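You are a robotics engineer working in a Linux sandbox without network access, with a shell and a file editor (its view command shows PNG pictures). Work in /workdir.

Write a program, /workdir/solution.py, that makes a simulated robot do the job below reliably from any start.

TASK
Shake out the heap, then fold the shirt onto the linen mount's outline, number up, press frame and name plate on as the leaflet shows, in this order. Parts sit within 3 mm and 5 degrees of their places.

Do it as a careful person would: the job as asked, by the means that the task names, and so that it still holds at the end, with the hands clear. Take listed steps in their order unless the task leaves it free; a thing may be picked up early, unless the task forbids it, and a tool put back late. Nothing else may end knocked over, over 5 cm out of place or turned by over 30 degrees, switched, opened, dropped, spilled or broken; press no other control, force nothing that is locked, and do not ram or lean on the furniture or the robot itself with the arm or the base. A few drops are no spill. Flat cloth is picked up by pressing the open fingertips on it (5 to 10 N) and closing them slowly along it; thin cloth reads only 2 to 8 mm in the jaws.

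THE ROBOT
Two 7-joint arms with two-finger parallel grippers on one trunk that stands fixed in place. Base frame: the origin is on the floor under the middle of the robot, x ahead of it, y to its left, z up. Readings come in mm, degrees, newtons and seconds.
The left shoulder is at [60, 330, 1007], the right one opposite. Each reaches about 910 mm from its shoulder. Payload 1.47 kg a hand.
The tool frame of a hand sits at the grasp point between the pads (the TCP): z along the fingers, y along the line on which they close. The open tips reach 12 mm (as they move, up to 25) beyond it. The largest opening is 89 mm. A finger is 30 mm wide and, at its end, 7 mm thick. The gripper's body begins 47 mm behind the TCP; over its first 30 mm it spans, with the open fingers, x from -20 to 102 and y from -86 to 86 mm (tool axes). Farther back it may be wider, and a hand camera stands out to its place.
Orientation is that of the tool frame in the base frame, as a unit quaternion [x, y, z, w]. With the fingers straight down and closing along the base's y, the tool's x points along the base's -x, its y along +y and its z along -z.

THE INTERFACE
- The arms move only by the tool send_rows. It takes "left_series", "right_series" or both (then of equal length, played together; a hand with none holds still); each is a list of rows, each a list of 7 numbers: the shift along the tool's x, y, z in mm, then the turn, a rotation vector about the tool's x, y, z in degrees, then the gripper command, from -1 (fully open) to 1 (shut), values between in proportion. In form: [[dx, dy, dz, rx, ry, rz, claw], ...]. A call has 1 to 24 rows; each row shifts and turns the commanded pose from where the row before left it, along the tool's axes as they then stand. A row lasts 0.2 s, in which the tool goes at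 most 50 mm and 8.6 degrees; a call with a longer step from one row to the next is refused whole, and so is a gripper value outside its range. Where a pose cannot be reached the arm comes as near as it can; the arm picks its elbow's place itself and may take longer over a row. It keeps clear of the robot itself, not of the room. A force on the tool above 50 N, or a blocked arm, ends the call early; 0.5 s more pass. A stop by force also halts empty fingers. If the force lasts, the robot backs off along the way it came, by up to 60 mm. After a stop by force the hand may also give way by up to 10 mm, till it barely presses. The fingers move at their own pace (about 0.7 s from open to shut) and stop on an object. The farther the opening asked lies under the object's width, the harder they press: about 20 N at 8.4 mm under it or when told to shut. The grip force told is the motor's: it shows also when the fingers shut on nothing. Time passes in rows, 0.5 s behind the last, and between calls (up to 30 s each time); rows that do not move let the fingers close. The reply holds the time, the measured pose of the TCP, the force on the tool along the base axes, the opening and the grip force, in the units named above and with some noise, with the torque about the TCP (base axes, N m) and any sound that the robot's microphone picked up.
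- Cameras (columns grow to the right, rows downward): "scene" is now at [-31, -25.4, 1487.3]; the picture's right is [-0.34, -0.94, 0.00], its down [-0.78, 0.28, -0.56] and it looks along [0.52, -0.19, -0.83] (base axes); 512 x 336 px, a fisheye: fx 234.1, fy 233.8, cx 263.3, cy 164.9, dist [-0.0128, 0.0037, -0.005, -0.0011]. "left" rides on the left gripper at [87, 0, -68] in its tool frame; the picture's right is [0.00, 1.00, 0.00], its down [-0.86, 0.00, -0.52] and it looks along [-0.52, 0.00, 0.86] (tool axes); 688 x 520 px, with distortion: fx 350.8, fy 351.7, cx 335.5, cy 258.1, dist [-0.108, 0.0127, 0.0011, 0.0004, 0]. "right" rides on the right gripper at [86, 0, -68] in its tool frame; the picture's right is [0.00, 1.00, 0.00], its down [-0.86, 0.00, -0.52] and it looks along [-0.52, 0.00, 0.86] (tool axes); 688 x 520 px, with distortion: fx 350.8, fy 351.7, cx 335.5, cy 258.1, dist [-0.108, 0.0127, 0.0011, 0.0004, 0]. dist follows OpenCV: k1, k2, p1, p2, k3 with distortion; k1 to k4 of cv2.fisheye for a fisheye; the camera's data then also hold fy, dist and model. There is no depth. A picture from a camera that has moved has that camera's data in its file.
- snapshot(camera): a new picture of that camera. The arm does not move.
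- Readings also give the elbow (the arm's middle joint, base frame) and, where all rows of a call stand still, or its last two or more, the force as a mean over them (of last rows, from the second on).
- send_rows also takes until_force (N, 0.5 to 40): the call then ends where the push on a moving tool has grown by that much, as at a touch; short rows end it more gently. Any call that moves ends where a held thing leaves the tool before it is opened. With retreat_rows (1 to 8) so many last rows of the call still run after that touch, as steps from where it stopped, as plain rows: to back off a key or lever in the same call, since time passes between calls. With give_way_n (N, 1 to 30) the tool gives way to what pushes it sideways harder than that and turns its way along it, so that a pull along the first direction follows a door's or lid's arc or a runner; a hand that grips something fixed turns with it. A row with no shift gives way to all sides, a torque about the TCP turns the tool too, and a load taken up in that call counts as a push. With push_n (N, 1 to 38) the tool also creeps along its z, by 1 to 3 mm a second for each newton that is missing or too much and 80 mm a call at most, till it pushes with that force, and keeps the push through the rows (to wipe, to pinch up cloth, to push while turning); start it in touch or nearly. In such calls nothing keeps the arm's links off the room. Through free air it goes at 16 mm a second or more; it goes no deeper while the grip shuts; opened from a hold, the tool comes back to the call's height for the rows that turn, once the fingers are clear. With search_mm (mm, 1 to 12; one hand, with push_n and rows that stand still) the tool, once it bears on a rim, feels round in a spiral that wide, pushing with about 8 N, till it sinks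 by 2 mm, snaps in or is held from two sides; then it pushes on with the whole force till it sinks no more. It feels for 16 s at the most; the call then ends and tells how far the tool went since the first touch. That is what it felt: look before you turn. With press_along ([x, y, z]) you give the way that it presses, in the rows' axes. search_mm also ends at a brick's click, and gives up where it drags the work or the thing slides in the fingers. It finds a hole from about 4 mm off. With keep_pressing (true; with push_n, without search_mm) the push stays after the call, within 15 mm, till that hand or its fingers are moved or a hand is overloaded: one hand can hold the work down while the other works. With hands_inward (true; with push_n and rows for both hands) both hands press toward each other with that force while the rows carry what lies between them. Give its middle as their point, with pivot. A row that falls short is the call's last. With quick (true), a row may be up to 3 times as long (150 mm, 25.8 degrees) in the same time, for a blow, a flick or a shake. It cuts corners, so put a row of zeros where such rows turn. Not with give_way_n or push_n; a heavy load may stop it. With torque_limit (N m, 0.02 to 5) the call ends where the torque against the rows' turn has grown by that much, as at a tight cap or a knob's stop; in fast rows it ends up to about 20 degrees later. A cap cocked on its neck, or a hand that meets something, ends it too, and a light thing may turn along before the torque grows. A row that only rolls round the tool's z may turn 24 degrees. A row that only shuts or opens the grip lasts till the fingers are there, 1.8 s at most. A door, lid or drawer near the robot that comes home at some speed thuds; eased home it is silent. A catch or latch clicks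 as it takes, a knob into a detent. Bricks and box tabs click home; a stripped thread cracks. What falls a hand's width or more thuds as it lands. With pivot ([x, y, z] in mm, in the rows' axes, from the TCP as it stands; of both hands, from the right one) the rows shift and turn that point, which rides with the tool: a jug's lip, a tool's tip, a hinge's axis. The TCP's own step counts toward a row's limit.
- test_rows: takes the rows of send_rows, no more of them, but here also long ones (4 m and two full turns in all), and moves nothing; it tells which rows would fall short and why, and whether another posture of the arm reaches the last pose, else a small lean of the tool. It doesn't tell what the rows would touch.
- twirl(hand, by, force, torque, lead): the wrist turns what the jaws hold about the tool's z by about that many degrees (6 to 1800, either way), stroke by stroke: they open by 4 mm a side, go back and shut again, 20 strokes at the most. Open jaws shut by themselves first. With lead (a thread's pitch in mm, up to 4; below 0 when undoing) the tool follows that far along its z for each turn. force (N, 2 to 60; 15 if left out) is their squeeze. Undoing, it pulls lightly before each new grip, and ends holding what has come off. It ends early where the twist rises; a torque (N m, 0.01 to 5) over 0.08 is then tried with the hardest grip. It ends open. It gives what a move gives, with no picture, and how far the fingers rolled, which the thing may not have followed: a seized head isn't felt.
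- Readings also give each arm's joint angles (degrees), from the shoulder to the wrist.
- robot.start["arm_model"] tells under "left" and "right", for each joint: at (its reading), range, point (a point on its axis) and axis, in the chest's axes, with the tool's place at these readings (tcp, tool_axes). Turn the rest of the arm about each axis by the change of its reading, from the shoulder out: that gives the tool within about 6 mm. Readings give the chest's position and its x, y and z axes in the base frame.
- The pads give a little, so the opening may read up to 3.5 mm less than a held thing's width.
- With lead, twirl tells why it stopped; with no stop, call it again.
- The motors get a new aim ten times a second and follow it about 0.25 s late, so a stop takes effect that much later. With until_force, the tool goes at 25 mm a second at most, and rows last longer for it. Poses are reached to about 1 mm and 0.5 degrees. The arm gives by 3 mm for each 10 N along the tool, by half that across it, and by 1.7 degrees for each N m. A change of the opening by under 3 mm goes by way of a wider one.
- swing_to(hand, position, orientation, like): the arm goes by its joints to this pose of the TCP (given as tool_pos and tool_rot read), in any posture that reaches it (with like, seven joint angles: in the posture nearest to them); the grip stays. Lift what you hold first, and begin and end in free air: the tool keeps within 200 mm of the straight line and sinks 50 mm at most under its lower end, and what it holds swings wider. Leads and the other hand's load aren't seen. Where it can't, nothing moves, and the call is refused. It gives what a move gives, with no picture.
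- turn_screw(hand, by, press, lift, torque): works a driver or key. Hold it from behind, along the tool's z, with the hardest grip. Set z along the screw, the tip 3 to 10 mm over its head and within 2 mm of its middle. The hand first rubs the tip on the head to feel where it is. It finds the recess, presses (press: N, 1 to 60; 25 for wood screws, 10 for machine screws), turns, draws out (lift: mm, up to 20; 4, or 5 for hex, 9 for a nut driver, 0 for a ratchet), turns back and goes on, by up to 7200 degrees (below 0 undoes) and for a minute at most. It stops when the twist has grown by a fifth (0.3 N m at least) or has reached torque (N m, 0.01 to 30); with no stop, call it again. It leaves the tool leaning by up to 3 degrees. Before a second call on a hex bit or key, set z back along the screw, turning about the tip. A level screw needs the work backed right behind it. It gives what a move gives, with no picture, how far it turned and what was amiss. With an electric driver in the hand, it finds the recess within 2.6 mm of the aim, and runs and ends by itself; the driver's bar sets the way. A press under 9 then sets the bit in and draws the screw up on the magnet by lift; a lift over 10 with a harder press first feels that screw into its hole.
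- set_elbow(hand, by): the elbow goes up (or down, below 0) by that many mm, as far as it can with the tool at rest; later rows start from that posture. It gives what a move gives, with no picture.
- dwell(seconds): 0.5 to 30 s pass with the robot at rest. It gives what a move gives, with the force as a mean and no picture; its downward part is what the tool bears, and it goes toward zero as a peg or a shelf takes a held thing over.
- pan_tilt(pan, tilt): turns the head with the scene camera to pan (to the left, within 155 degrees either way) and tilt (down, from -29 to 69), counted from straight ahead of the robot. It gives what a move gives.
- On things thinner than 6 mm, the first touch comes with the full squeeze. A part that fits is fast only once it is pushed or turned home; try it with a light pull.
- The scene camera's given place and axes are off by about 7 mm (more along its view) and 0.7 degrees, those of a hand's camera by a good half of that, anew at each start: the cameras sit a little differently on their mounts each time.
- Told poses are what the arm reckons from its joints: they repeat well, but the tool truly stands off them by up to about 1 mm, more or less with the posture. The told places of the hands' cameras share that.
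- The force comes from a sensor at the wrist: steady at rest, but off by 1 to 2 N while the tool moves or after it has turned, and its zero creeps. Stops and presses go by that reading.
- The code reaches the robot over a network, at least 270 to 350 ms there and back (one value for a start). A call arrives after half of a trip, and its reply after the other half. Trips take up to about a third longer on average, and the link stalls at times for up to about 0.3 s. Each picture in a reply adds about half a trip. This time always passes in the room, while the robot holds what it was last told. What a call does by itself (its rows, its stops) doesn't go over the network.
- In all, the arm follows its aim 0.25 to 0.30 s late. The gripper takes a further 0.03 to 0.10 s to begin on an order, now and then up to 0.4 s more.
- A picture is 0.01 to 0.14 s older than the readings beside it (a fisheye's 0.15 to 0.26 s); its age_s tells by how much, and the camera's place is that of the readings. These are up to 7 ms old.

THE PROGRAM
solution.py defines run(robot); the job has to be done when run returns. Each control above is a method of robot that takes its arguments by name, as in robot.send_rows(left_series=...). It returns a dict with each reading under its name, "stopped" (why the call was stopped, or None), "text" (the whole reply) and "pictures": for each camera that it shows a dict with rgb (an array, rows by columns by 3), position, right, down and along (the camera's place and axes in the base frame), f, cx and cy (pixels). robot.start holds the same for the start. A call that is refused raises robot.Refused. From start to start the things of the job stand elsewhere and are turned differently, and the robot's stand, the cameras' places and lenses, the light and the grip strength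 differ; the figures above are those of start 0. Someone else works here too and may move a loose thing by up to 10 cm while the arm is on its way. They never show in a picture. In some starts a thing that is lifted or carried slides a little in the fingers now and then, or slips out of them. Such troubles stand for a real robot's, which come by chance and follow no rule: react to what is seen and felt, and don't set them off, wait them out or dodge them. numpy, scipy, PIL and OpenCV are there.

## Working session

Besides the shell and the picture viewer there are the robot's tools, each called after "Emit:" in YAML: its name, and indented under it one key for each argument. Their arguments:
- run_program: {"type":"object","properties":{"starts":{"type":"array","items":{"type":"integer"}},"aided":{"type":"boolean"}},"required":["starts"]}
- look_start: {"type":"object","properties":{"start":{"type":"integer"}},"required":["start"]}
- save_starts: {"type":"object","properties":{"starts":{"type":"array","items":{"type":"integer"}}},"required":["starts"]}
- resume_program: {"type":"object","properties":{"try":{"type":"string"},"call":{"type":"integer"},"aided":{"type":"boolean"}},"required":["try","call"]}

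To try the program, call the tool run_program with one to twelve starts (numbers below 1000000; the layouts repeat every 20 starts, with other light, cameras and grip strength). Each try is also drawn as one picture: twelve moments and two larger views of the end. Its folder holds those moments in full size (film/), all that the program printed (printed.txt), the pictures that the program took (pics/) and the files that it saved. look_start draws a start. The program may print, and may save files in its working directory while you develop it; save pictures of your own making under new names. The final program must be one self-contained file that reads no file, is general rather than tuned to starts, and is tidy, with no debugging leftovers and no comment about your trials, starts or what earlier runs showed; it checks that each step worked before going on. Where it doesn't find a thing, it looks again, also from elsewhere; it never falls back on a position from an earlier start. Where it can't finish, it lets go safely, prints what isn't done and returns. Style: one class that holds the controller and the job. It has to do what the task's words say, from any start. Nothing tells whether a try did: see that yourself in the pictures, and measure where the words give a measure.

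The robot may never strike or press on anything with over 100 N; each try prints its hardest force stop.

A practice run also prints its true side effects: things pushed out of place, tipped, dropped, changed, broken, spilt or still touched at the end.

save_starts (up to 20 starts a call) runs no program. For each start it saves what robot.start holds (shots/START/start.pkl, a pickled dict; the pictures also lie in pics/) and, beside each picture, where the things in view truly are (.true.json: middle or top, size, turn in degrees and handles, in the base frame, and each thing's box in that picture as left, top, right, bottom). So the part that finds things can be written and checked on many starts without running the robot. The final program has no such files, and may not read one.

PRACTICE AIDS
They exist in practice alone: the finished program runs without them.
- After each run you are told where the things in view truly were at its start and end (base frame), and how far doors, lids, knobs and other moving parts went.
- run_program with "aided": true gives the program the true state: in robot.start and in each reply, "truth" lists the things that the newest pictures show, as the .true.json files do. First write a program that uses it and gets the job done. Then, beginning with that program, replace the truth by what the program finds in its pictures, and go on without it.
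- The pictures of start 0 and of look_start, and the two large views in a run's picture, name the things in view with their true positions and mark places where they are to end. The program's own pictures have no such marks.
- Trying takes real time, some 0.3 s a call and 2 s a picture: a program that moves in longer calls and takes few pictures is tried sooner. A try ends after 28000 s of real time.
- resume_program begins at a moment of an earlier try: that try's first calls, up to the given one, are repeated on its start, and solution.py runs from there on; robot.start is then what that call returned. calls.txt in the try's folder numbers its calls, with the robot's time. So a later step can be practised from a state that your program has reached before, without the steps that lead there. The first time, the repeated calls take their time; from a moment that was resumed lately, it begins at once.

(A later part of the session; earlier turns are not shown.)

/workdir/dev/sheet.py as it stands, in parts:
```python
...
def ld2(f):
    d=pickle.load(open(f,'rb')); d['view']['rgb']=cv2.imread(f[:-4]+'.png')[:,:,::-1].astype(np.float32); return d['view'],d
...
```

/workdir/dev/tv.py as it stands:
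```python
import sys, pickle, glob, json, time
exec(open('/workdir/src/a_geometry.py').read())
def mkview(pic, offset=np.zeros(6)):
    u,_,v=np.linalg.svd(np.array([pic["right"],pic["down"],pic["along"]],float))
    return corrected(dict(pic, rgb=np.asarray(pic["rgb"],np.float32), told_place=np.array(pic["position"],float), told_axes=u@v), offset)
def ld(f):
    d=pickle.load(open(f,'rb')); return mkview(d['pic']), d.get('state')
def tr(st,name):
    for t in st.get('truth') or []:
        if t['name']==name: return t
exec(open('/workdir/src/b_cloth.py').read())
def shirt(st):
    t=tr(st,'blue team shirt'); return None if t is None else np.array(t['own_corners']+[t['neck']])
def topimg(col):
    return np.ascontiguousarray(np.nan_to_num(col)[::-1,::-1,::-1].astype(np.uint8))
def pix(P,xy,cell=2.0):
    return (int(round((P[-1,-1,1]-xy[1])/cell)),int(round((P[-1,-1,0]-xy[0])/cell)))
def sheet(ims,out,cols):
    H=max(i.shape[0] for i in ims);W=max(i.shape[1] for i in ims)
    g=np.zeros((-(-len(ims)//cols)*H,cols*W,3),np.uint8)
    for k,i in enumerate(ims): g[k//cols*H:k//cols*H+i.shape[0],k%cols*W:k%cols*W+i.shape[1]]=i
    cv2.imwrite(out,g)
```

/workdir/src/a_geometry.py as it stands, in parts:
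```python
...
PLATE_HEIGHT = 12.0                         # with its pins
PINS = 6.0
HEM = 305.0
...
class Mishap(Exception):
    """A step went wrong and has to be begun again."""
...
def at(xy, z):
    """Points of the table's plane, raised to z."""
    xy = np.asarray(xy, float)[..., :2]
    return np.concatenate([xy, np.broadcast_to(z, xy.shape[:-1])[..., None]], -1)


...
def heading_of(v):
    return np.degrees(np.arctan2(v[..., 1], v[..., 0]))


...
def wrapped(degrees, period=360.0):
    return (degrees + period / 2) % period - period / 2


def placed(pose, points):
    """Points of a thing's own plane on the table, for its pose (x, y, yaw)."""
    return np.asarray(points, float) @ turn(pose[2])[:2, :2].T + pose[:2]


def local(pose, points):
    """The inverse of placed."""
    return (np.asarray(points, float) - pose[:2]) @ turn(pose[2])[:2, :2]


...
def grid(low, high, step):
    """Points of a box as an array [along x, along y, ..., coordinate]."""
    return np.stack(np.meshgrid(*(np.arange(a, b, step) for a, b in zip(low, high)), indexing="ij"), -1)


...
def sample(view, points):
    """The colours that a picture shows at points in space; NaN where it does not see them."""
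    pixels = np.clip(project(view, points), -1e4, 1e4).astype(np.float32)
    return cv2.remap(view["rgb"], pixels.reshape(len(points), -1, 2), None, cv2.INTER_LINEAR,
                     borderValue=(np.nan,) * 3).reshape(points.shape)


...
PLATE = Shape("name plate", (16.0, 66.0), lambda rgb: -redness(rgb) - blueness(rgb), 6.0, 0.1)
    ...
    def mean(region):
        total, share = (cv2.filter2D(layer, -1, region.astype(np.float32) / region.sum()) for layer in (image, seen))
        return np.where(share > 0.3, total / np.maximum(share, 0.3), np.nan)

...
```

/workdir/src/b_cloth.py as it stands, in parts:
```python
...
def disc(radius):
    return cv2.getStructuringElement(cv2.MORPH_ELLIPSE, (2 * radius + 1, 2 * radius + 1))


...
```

View /tmp/a.png

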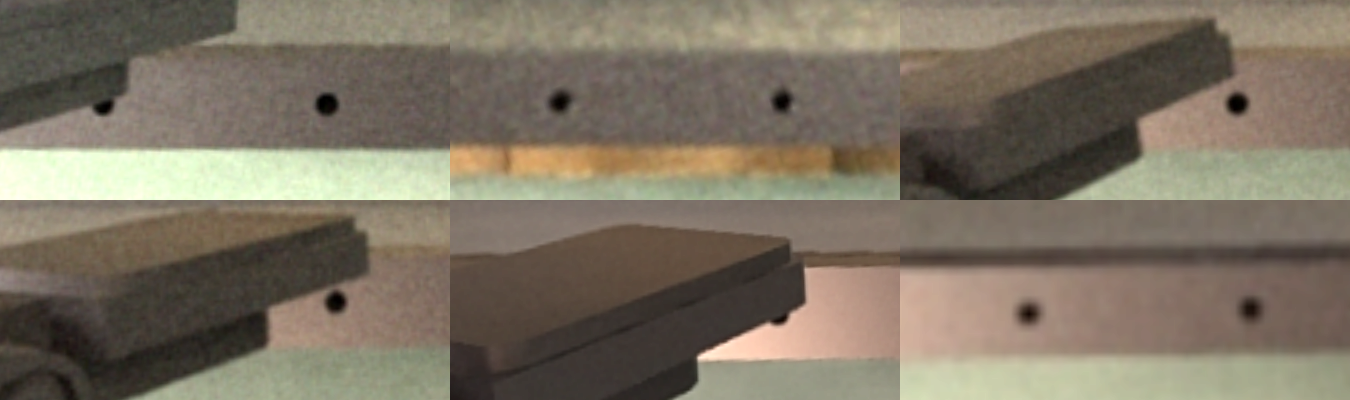

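```bash
cd /workdir; cat > src/b2_plate.py <<'E'


# ---- The name plate and its holes

def brass_mask(colours, blur):
    """The patch that stands out most by its brass colour; blur is the number of pixels in a millimetre."""
    colour = np.nan_to_num(PLATE.colour(cv2.GaussianBlur(colours, (0, 0), 0.5 * blur)))
    smooth = cv2.GaussianBlur(colour, (0, 0), 2 * blur)
    peak, rest = smooth.max(), np.percentile(smooth, 75)
    labels = ndimage.label(cv2.morphologyEx((colour > max(rest + 0.15, (2 * rest + peak) / 3)).astype(np.uint8), cv2.MORPH_CLOSE, disc(blur)))[0]
    return (labels > 0) & (labels == labels.flat[smooth.argmax()])


def find_brass(view, z, near, radius):
    """The pose of the name plate near that place, however it lies, or None."""
    points = grid(np.subtract(near[:2], radius + 35), np.add(near[:2], radius + 35), 0.5)
    patch = points[brass_mask(sample(view, at(points, z)), 2)]
    if len(patch) < 1000:
        return None
    pose = np.array([0, 0, wrapped(heading_of(np.linalg.eigh(np.cov(patch.T))[1][:, 0]), 180)])
    low, high = np.percentile(local(pose, patch), (2, 98), axis=0)
    width, length = high - low
    return np.array([*placed(pose, (low + high) / 2), pose[2]]) if width < 22 and 52 < length < 78 else None


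def plate_roll(view, z, pose):
    """How far the name plate has rolled toward its x: 0 on its pins, 38 aslant, 90 on an edge, 180 on its face."""
    q = grid((-30, -40), (30, 40), 0.25)
    colours, across, along = sample(view, at(placed(pose, q), z)), q[:, 0, 0], np.abs(q[0, :, 1])
    brass = brass_mask(colours, 4)
    body = across[brass[:, along < 17].mean(1) > 0.5]
    if len(body) == 0:
        raise Mishap("the name plate is not clearly seen")
    across = across - body.mean()
    if np.ptp(body) < 11:
        return -90 * np.sign(across @ brass[:, np.abs(along - PIN_SPAN / 2) < 2].sum(1))
    shade = np.log(np.nan_to_num(colours[..., 0]) + 8)
    letters = (shade - ndimage.median_filter(shade, (1, 21)))[:, along < 17].std(1) * (np.abs(across) < 7)
    if letters.max() < 0.07:
        return 180
    off_middle = np.average(across, weights=np.maximum(letters - letters.max() / 2, 0))
    if DEBUG: print("   width", np.ptp(body), "letters", letters.max().round(3), "off", off_middle.round(2))
    return 38 * np.sign(off_middle) * (abs(off_middle) > 1.0)


def find_holes(view, z, seat):
    """The pose of the two holes in the frame's rail, near seat, or None."""
    q = grid((-14, -38), (14, 38), 0.25)
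    shade = np.log(np.nan_to_num(sample(view, at(placed(seat, q), z)), nan=255).sum(-1) + 10)
    dark = cv2.GaussianBlur(shade, (0, 0), 16) - cv2.GaussianBlur(shade, (0, 0), 5)
    near = [np.where(np.abs(q - (0, sign * PIN_SPAN / 2)).max(-1) < 6, dark, 0) for sign in (1, -1)]
    first, second = (placed(seat, q.reshape(-1, 2)[scores.argmax()]) for scores in near)
    if min(scores.max() for scores in near) < 0.35 or abs(np.linalg.norm(first - second) - PIN_SPAN) > 2.5:
        return None
    return np.array([*(first + second) / 2, heading_of(first - second) - 90])
DEBUG = False
E
mv src/b2_plate.py src/b_plate.py; sed -i 's/^PINS = 6.0/PINS = 6.0\nPIN_SPAN = 44.0/' src/a_geometry.py
cat > /tmp/p.py <<'E'
import sys; sys.argv=['x']
exec(open('/workdir/dev/sheet.py').read().split("if __name__")[0]); exec(open('/workdir/src/b_plate.py').read()); DEBUG=True
for f in sorted(glob.glob('/workdir/runs/01[34]_*/p*_plate_?.pkl')):
    v,d=ld2(f); t={x['name']:x for x in d['truth'] or []}; p=t.get('name plate')
    if p is None or p['centre'][2]>840 : continue
    close='see_' in f; z=p['foot_top_z'][0]+(9 if close else 12)
    t0=time.time(); pose=find_brass(v,z,np.array(p['centre'][:2])+(8,-8),25 if close else 130)
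    print(f[14:-4],p['centre'],p['yaw']+90,p['tilt'],None if pose is None else (pose-(*p['centre'][:2],p['yaw']+90)).round(1).tolist(), plate_roll(v,z,pose) if close and pose is not None else '', round(time.time()-t0,2))
E
python3 /tmp/p.py
```

```text
013_start0/p112_find_plate_r [238.0, -453.0, 757.0] -2.0 0 [1.8, -0.5, -0.5]  0.3
   width 15.75 letters 0.239 off 0.56
013_start0/p114_see_plate_r [238.0, -453.0, 757.0] -2.0 0 [3.0, -1.8, -0.3] 0.0 0.12
013_start0/p126_find_plate_l [296.0, 234.0, 826.0] 0.0 0 [1.1, 0.7, 0.4]  0.22
   width 15.5 letters 0.221 off 0.36
013_start0/p128_see_plate_l [296.0, 234.0, 826.0] 0.0 0 [-1.1, 2.3, 0.3] 0.0 0.05
   width 16.5 letters 0.231 off 0.35
013_start0/p141_see_plate_l [241.0, 248.0, 832.0] 1.0 0 [-1.3, 2.8, -0.6] 0.0 0.07
013_start1/p076_find_plate_r [241.0, -470.0, 757.0] 0.0 0 [-1.7, -1.5, -0.3]  0.19
   width 16.0 letters 0.277 off 0.42
013_start1/p078_see_plate_r [241.0, -470.0, 757.0] 0.0 0 [-1.4, -1.5, -0.5] 0.0 0.05
013_start1/p090_find_plate_l [296.0, 236.0, 826.0] 1.0 0 [0.6, -1.7, 0.2]  0.15
   width 15.0 letters 0.148 off 0.57
013_start1/p092_see_plate_l [296.0, 236.0, 826.0] 1.0 0 [1.0, -0.5, 0.0] 0.0 0.06
   width 16.25 letters 0.145 off 0.34
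013_start1/p105_see_plate_l [241.0, 245.0, 832.0] 1.0 0 [1.5, -0.0, -1.2] 0.0 0.06
013_start11/p051_find_plate_r [234.0, -419.0, 757.0] -7.0 0 [0.7, -1.4, 0.4]  0.12
   width 15.5 letters 0.156 off 0.26
013_start11/p053_see_plate_r [234.0, -419.0, 757.0] -7.0 0 [-0.1, -2.9, 0.3] 0.0 0.1
013_start11/p065_find_plate_l [293.0, 234.0, 826.0] 1.0 0 [-0.5, -0.0, 0.2]  0.16
   width 15.0 letters 0.135 off 0.85
013_start11/p067_see_plate_l [293.0, 234.0, 826.0] 1.0 0 [-1.2, 2.1, 0.0] 0.0 0.06
   width 16.0 letters 0.134 off 0.59
013_start11/p080_see_plate_l [242.0, 249.0, 832.0] 1.0 0 [-0.5, 2.0, 0.5] 0.0 0.05
013_start13/p056_find_plate_r [240.0, -520.0, 757.0] 5.0 0 [-1.6, 0.5, -0.9]  0.14
   width 15.75 letters 0.171 off 0.91
013_start13/p058_see_plate_r [240.0, -520.0, 757.0] 5.0 0 [-1.2, -0.8, -0.7] 0.0 0.06
   width 16.0 letters 0.159 off 0.96
013_start13/p070_see_plate_r [242.0, 150.0, 832.0] 0.0 0 [-0.9, 0.2, -0.7] 0.0 0.07
013_start19/p052_find_plate_r [234.0, -513.0, 757.0] -6.0 0 [-0.3, -2.2, -0.2]  0.12
   width 16.0 letters 0.201 off 0.39
013_start19/p054_see_plate_r [234.0, -513.0, 757.0] -6.0 0 [-1.6, -2.3, -0.1] 0.0 0.06
   width 16.25 letters 0.187 off 0.89
013_start19/p072_see_plate_r [243.0, 149.0, 832.0] 0.0 0 [-1.7, -0.5, -0.1] 0.0 0.07
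013_start2/p113_find_plate_r [250.0, -451.0, 757.0] -2.0 0 [-2.3, -1.3, -0.4]  0.14
   width 15.75 letters 0.185 off 0.8
013_start2/p115_see_plate_r [250.0, -451.0, 757.0] -2.0 0 [-1.7, -3.0, -0.2] 0.0 0.1
013_start2/p127_find_plate_l [293.0, 235.0, 826.0] 0.0 0 [0.2, -0.6, 0.7]  0.1
   width 15.0 letters 0.138 off 0.63
013_start2/p129_see_plate_l [293.0, 235.0, 826.0] 0.0 0 [-0.8, 1.0, 0.9] 0.0 0.05
013_start2/p138_find_plate_l [293.0, 248.0, 826.0] 9.0 180 [-0.3, -0.8, 0.4]  0.09
013_start2/p140_see_plate_l [293.0, 248.0, 826.0] 9.0 180 [-1.1, -0.3, 0.1] 180 0.06
013_start2/p155_see_plate_l [241.0, 252.0, 838.0] 0.0 180 [-1.1, 0.3, 0.6] 180 0.05
013_start2/p159_find_plate_l [241.0, 252.0, 838.0] 0.0 180 [0.6, -0.5, 0.5]  0.12
013_start2/p161_see_plate_l [241.0, 252.0, 838.0] 0.0 180 [-0.9, -0.5, 0.7] 180 0.08
013_start36/p056_find_plate_r [248.0, -303.0, 757.0] -7.0 0 [-1.1, -1.3, 0.6]  0.15
   width 15.0 letters 0.183 off 1.18
013_start36/p058_see_plate_l [248.0, -303.0, 757.0] -7.0 0 [0.3, 2.1, 0.6] 38.0 0.11
   width 16.5 letters 0.173 off 0.3
013_start36/p070_see_plate_l [246.0, 349.0, 832.0] 0.0 0 [0.2, 1.7, 1.0] 0.0 0.08
013_start5/p090_find_plate_r [243.0, -570.0, 757.0] 10.0 0 [-0.4, -1.8, -0.4]  0.15
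   width 15.75 letters 0.157 off 1.08
013_start5/p092_see_plate_r [243.0, -570.0, 757.0] 10.0 0 [-0.0, -2.5, -0.1] 38.0 0.06
   width 16.0 letters 0.13 off 0.63
013_start5/p104_see_plate_r [243.0, 149.0, 832.0] 0.0 0 [0.8, -2.8, 0.7] 0.0 0.07
013_start6/p052_find_plate_r [232.0, -525.0, 757.0] -2.0 0 [-0.5, 0.0, -0.1]  0.1
   width 15.75 letters 0.202 off 0.62
013_start6/p054_see_plate_r [232.0, -525.0, 757.0] -2.0 0 [-0.4, -1.8, -0.3] 0.0 0.07
   width 15.0 letters 0.182 off 1.31
013_start6/p066_see_plate_r [242.0, 149.0, 832.0] 0.0 0 [0.8, -1.2, 0.0] 38.0 0.06
013_start7/p090_find_plate_r [242.0, -554.0, 757.0] -2.0 0 [-1.4, -0.1, 0.1]  0.09
   width 15.75 letters 0.198 off 0.65
013_start7/p092_see_plate_r [242.0, -554.0, 757.0] -2.0 0 [-2.3, -0.3, 0.1] 0.0 0.06
013_start7/p100_find_plate_r [272.0, -416.0, 756.0] 0.0 38 [0.4, 1.0, 1.1]  0.09
   width 14.5 letters 0.195 off 2.74
013_start7/p102_see_plate_r [272.0, -416.0, 756.0] 0.0 38 [-1.0, -0.5, -0.1] 38.0 0.06
013_start7/p109_find_plate_r [275.0, -416.0, 756.0] 1.0 38 [0.1, -0.0, 0.3]  0.09
   width 14.5 letters 0.169 off 2.42
013_start7/p111_see_plate_r [275.0, -416.0, 756.0] 1.0 38 [-1.0, -0.8, -0.3] 38.0 0.06
013_start7/p118_find_plate_r [277.0, -417.0, 756.0] 2.0 38 [0.6, 0.9, -0.3]  0.11
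   width 14.5 letters 0.179 off 2.44
013_start7/p120_see_plate_r [277.0, -417.0, 756.0] 2.0 38 [-0.6, 0.2, -0.5] 38.0 0.08
013_start9/p087_find_plate_r [248.0, -446.0, 757.0] 8.0 0 [0.3, -2.1, -0.1]  0.13
   width 15.75 letters 0.149 off 0.81
013_start9/p089_see_plate_r [248.0, -446.0, 757.0] 8.0 0 [-1.5, -2.2, -0.0] 0.0 0.1
013_start9/p101_find_plate_l [296.0, 233.0, 826.0] -1.0 0 [0.5, 0.6, -1.0]  0.11
   width 15.0 letters 0.141 off 0.67
013_start9/p103_see_plate_l [296.0, 233.0, 826.0] -1.0 0 [0.7, 2.2, -0.5] 0.0 0.08
   width 16.0 letters 0.136 off 0.53
013_start9/p116_see_plate_l [243.0, 249.0, 832.0] 0.0 0 [1.1, 1.7, -0.9] 0.0 0.07
014_start40/p214_find_plate_r [238.0, -453.0, 757.0] -2.0 0 [0.8, -2.8, -0.3]  0.1
   width 15.5 letters 0.158 off 0.64
014_start40/p219_see_plate_r [238.0, -453.0, 757.0] -2.0 0 [0.7, -4.2, -0.1] 0.0 0.05
014_start40/p246_find_plate_l [305.0, 253.0, 826.0] 0.0 0 [0.7, 0.5, -0.4]  0.1
   width 15.5 letters 0.178 off 0.42
014_start40/p251_see_plate_l [305.0, 253.0, 826.0] 0.0 0 [0.8, 2.2, -0.1] 0.0 0.06
   width 16.25 letters 0.18 off 0.43
014_start40/p263_see_plate_l [242.0, 250.0, 832.0] 0.0 0 [1.1, 1.5, -0.1] 0.0 0.05
014_start41/p177_find_plate_r [240.0, -470.0, 757.0] 0.0 0 [-0.1, 0.5, -0.5]  0.1
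   width 15.75 letters 0.191 off 0.75
014_start41/p182_see_plate_r [240.0, -470.0, 757.0] 0.0 0 [-0.5, -0.0, -0.0] 0.0 0.04
   width 15.75 letters 0.159 off 0.65
014_start41/p196_see_plate_r [243.0, 248.0, 832.0] 0.0 0 [-0.7, -0.1, 0.4] 0.0 0.05
014_start42/p192_find_plate_r [249.0, -451.0, 757.0] -2.0 0 [-1.5, -2.9, -0.3]  0.12
   width 16.0 letters 0.158 off 0.66
014_start42/p197_see_plate_r [249.0, -451.0, 757.0] -2.0 0 [-0.4, -2.3, -0.4] 0.0 0.05
   width 16.25 letters 0.143 off 0.67
014_start42/p210_see_plate_r [243.0, 261.0, 832.0] 0.0 0 [-0.8, -2.3, -0.1] 0.0 0.04
014_start56/p204_find_plate_r [248.0, -303.0, 757.0] -7.0 0 [-1.6, 0.1, 0.3]  0.1
   width 15.75 letters 0.179 off 1.79
014_start56/p209_see_plate_l [248.0, -303.0, 757.0] -7.0 0 [-0.6, 1.0, 0.1] 38.0 0.05
   width 16.25 letters 0.184 off 0.3
014_start56/p222_see_plate_l [242.0, 348.0, 832.0] 1.0 0 [-0.4, 1.1, -0.4] 0.0 0.04
014_start59/p232_find_plate_r [233.0, -513.0, 757.0] -6.0 0 [0.2, -0.5, -0.1]  0.09
   width 15.75 letters 0.157 off 0.72
014_start59/p237_see_plate_r [233.0, -513.0, 757.0] -6.0 0 [0.1, -1.5, -0.3] 0.0 0.06
014_start59/p248_find_plate_r [274.0, -501.0, 757.0] -4.0 180 [-0.9, -0.9, 2.1]  0.18
014_start59/p253_see_plate_r [274.0, -501.0, 757.0] -4.0 180 [0.3, -0.2, -0.5] 180 0.09
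014_start59/p262_find_plate_r [259.0, -501.0, 757.0] -8.0 180 [0.4, 0.3, 0.3]  0.16
014_start59/p267_see_plate_r [259.0, -501.0, 757.0] -8.0 180 [0.3, 0.1, 0.1] 180 0.11
014_start59/p276_find_plate_r [259.0, -501.0, 757.0] -8.0 180 [0.0, 0.1, 0.4]  0.12
014_start59/p281_see_plate_r [259.0, -501.0, 757.0] -8.0 180 [0.2, 0.2, 0.1] 180 0.06
```

```bash
cd /workdir; cat > /tmp/p.py <<'E'
import sys; sys.argv=['x']
exec(open('/workdir/dev/sheet.py').read().split("if __name__")[0]); exec(open('/workdir/src/b_plate.py').read())
ims=[]
for f in sorted(glob.glob('/workdir/runs/01[34]_*/p*see_plate_?.pkl')):
    v,d=ld2(f); t={x['name']:x for x in d['truth'] or []}; p=t.get('name plate')
    if p is None or p['centre'][2]>830 or p['tilt']>90: continue
    z=p['foot_top_z'][0]+12 if p['tilt']==0 else 763
    pose=find_brass(v,z,np.array(p['centre'][:2])+(8,-8),25)
    q = grid((-30, -40), (30, 40), 0.25)
    colours, across, along = sample(v, at(placed(pose, q), z)), q[:, 0, 0], np.abs(q[0, :, 1])
    brass = brass_mask(colours, 4)
    body = across[brass[:, along < 17].mean(1) > 0.5]
    across = across - body.mean()
    shade = np.log(np.nan_to_num(colours[..., 0]) + 8)
    letters = (shade - ndimage.median_filter(shade, (1, 21)))[:, along < 22].std(1) * (np.abs(across) < 7)
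    band=across[letters>0.45*letters.max()]
    print(f[14:-4],p['tilt'],'w',np.ptp(body),'band',band.min().round(2),band.max().round(2),'mid',((band.min()+band.max())/2).round(2),'cam',local(pose,v['place'][:2]).round(0),(v['place'][2]-z).round())
    if len(ims)<12 and any(s in f for s in('start7/','start56','start36','start5/','start13','014_start40')): ims.append(topimg(colours[50:190]))
sheet(ims,'/tmp/a.png',4)
E
python3 /tmp/p.py
```

```text
013_start0/p114_see_plate_r 0 w 15.5 band -2.0 2.5 mid 0.25 cam [-6. 45.] 188.0
013_start0/p128_see_plate_l 0 w 15.25 band -1.8 2.7 mid 0.45 cam [  4. -41.] 186.0
013_start1/p078_see_plate_r 0 w 16.0 band -2.0 2.5 mid 0.25 cam [-4. 41.] 183.0
013_start1/p092_see_plate_l 0 w 15.0 band -2.0 2.5 mid 0.25 cam [ -3. -39.] 197.0
013_start11/p053_see_plate_r 0 w 15.0 band -2.25 2.25 mid 0.0 cam [ 4. 41.] 173.0
013_start11/p067_see_plate_l 0 w 15.0 band -2.0 2.5 mid 0.25 cam [  3. -40.] 195.0
013_start13/p058_see_plate_r 0 w 15.75 band -1.62 2.88 mid 0.62 cam [-1. 44.] 177.0
013_start19/p054_see_plate_r 0 w 15.5 band -2.0 2.5 mid 0.25 cam [ 2. 38.] 185.0
013_start2/p115_see_plate_r 0 w 15.5 band -2.0 2.5 mid 0.25 cam [-1. 41.] 179.0
013_start2/p129_see_plate_l 0 w 15.0 band -2.0 2.5 mid 0.25 cam [ -4. -41.] 202.0
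013_start36/p058_see_plate_l 0 w 15.75 band -1.78 2.47 mid 0.35 cam [ -2. -43.] 182.0
013_start5/p092_see_plate_r 0 w 15.5 band -1.75 2.75 mid 0.5 cam [-1. 40.] 185.0
013_start6/p054_see_plate_r 0 w 15.5 band -2.0 2.5 mid 0.25 cam [-2. 43.] 173.0
013_start7/p092_see_plate_r 0 w 15.5 band -2.0 2.5 mid 0.25 cam [-3. 40.] 186.0
013_start7/p102_see_plate_r 38 w 14.5 band 0.75 4.0 mid 2.38 cam [-2. 32.] 186.0
013_start7/p111_see_plate_r 38 w 14.5 band 0.5 4.0 mid 2.25 cam [-3. 38.] 187.0
013_start7/p120_see_plate_r 38 w 14.25 band 0.62 4.12 mid 2.38 cam [-3. 41.] 186.0
013_start9/p089_see_plate_r 0 w 15.5 band -1.75 2.5 mid 0.38 cam [-1. 42.] 180.0
013_start9/p103_see_plate_l 0 w 15.0 band -2.0 2.5 mid 0.25 cam [  2. -43.] 196.0
014_start40/p219_see_plate_r 0 w 15.5 band -1.75 2.5 mid 0.38 cam [-2. 39.] 177.0
014_start40/p251_see_plate_l 0 w 15.25 band -2.12 2.62 mid 0.25 cam [ -5. -40.] 201.0
014_start41/p182_see_plate_r 0 w 15.5 band -2.0 2.5 mid 0.25 cam [ 1. 42.] 177.0
014_start42/p197_see_plate_r 0 w 15.75 band -1.88 2.88 mid 0.5 cam [-1. 40.] 182.0
014_start56/p209_see_plate_l 0 w 15.75 band -1.21 3.29 mid 1.04 cam [  0. -40.] 175.0
014_start59/p237_see_plate_r 0 w 15.5 band -2.0 2.5 mid 0.25 cam [-1. 45.] 171.0
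```

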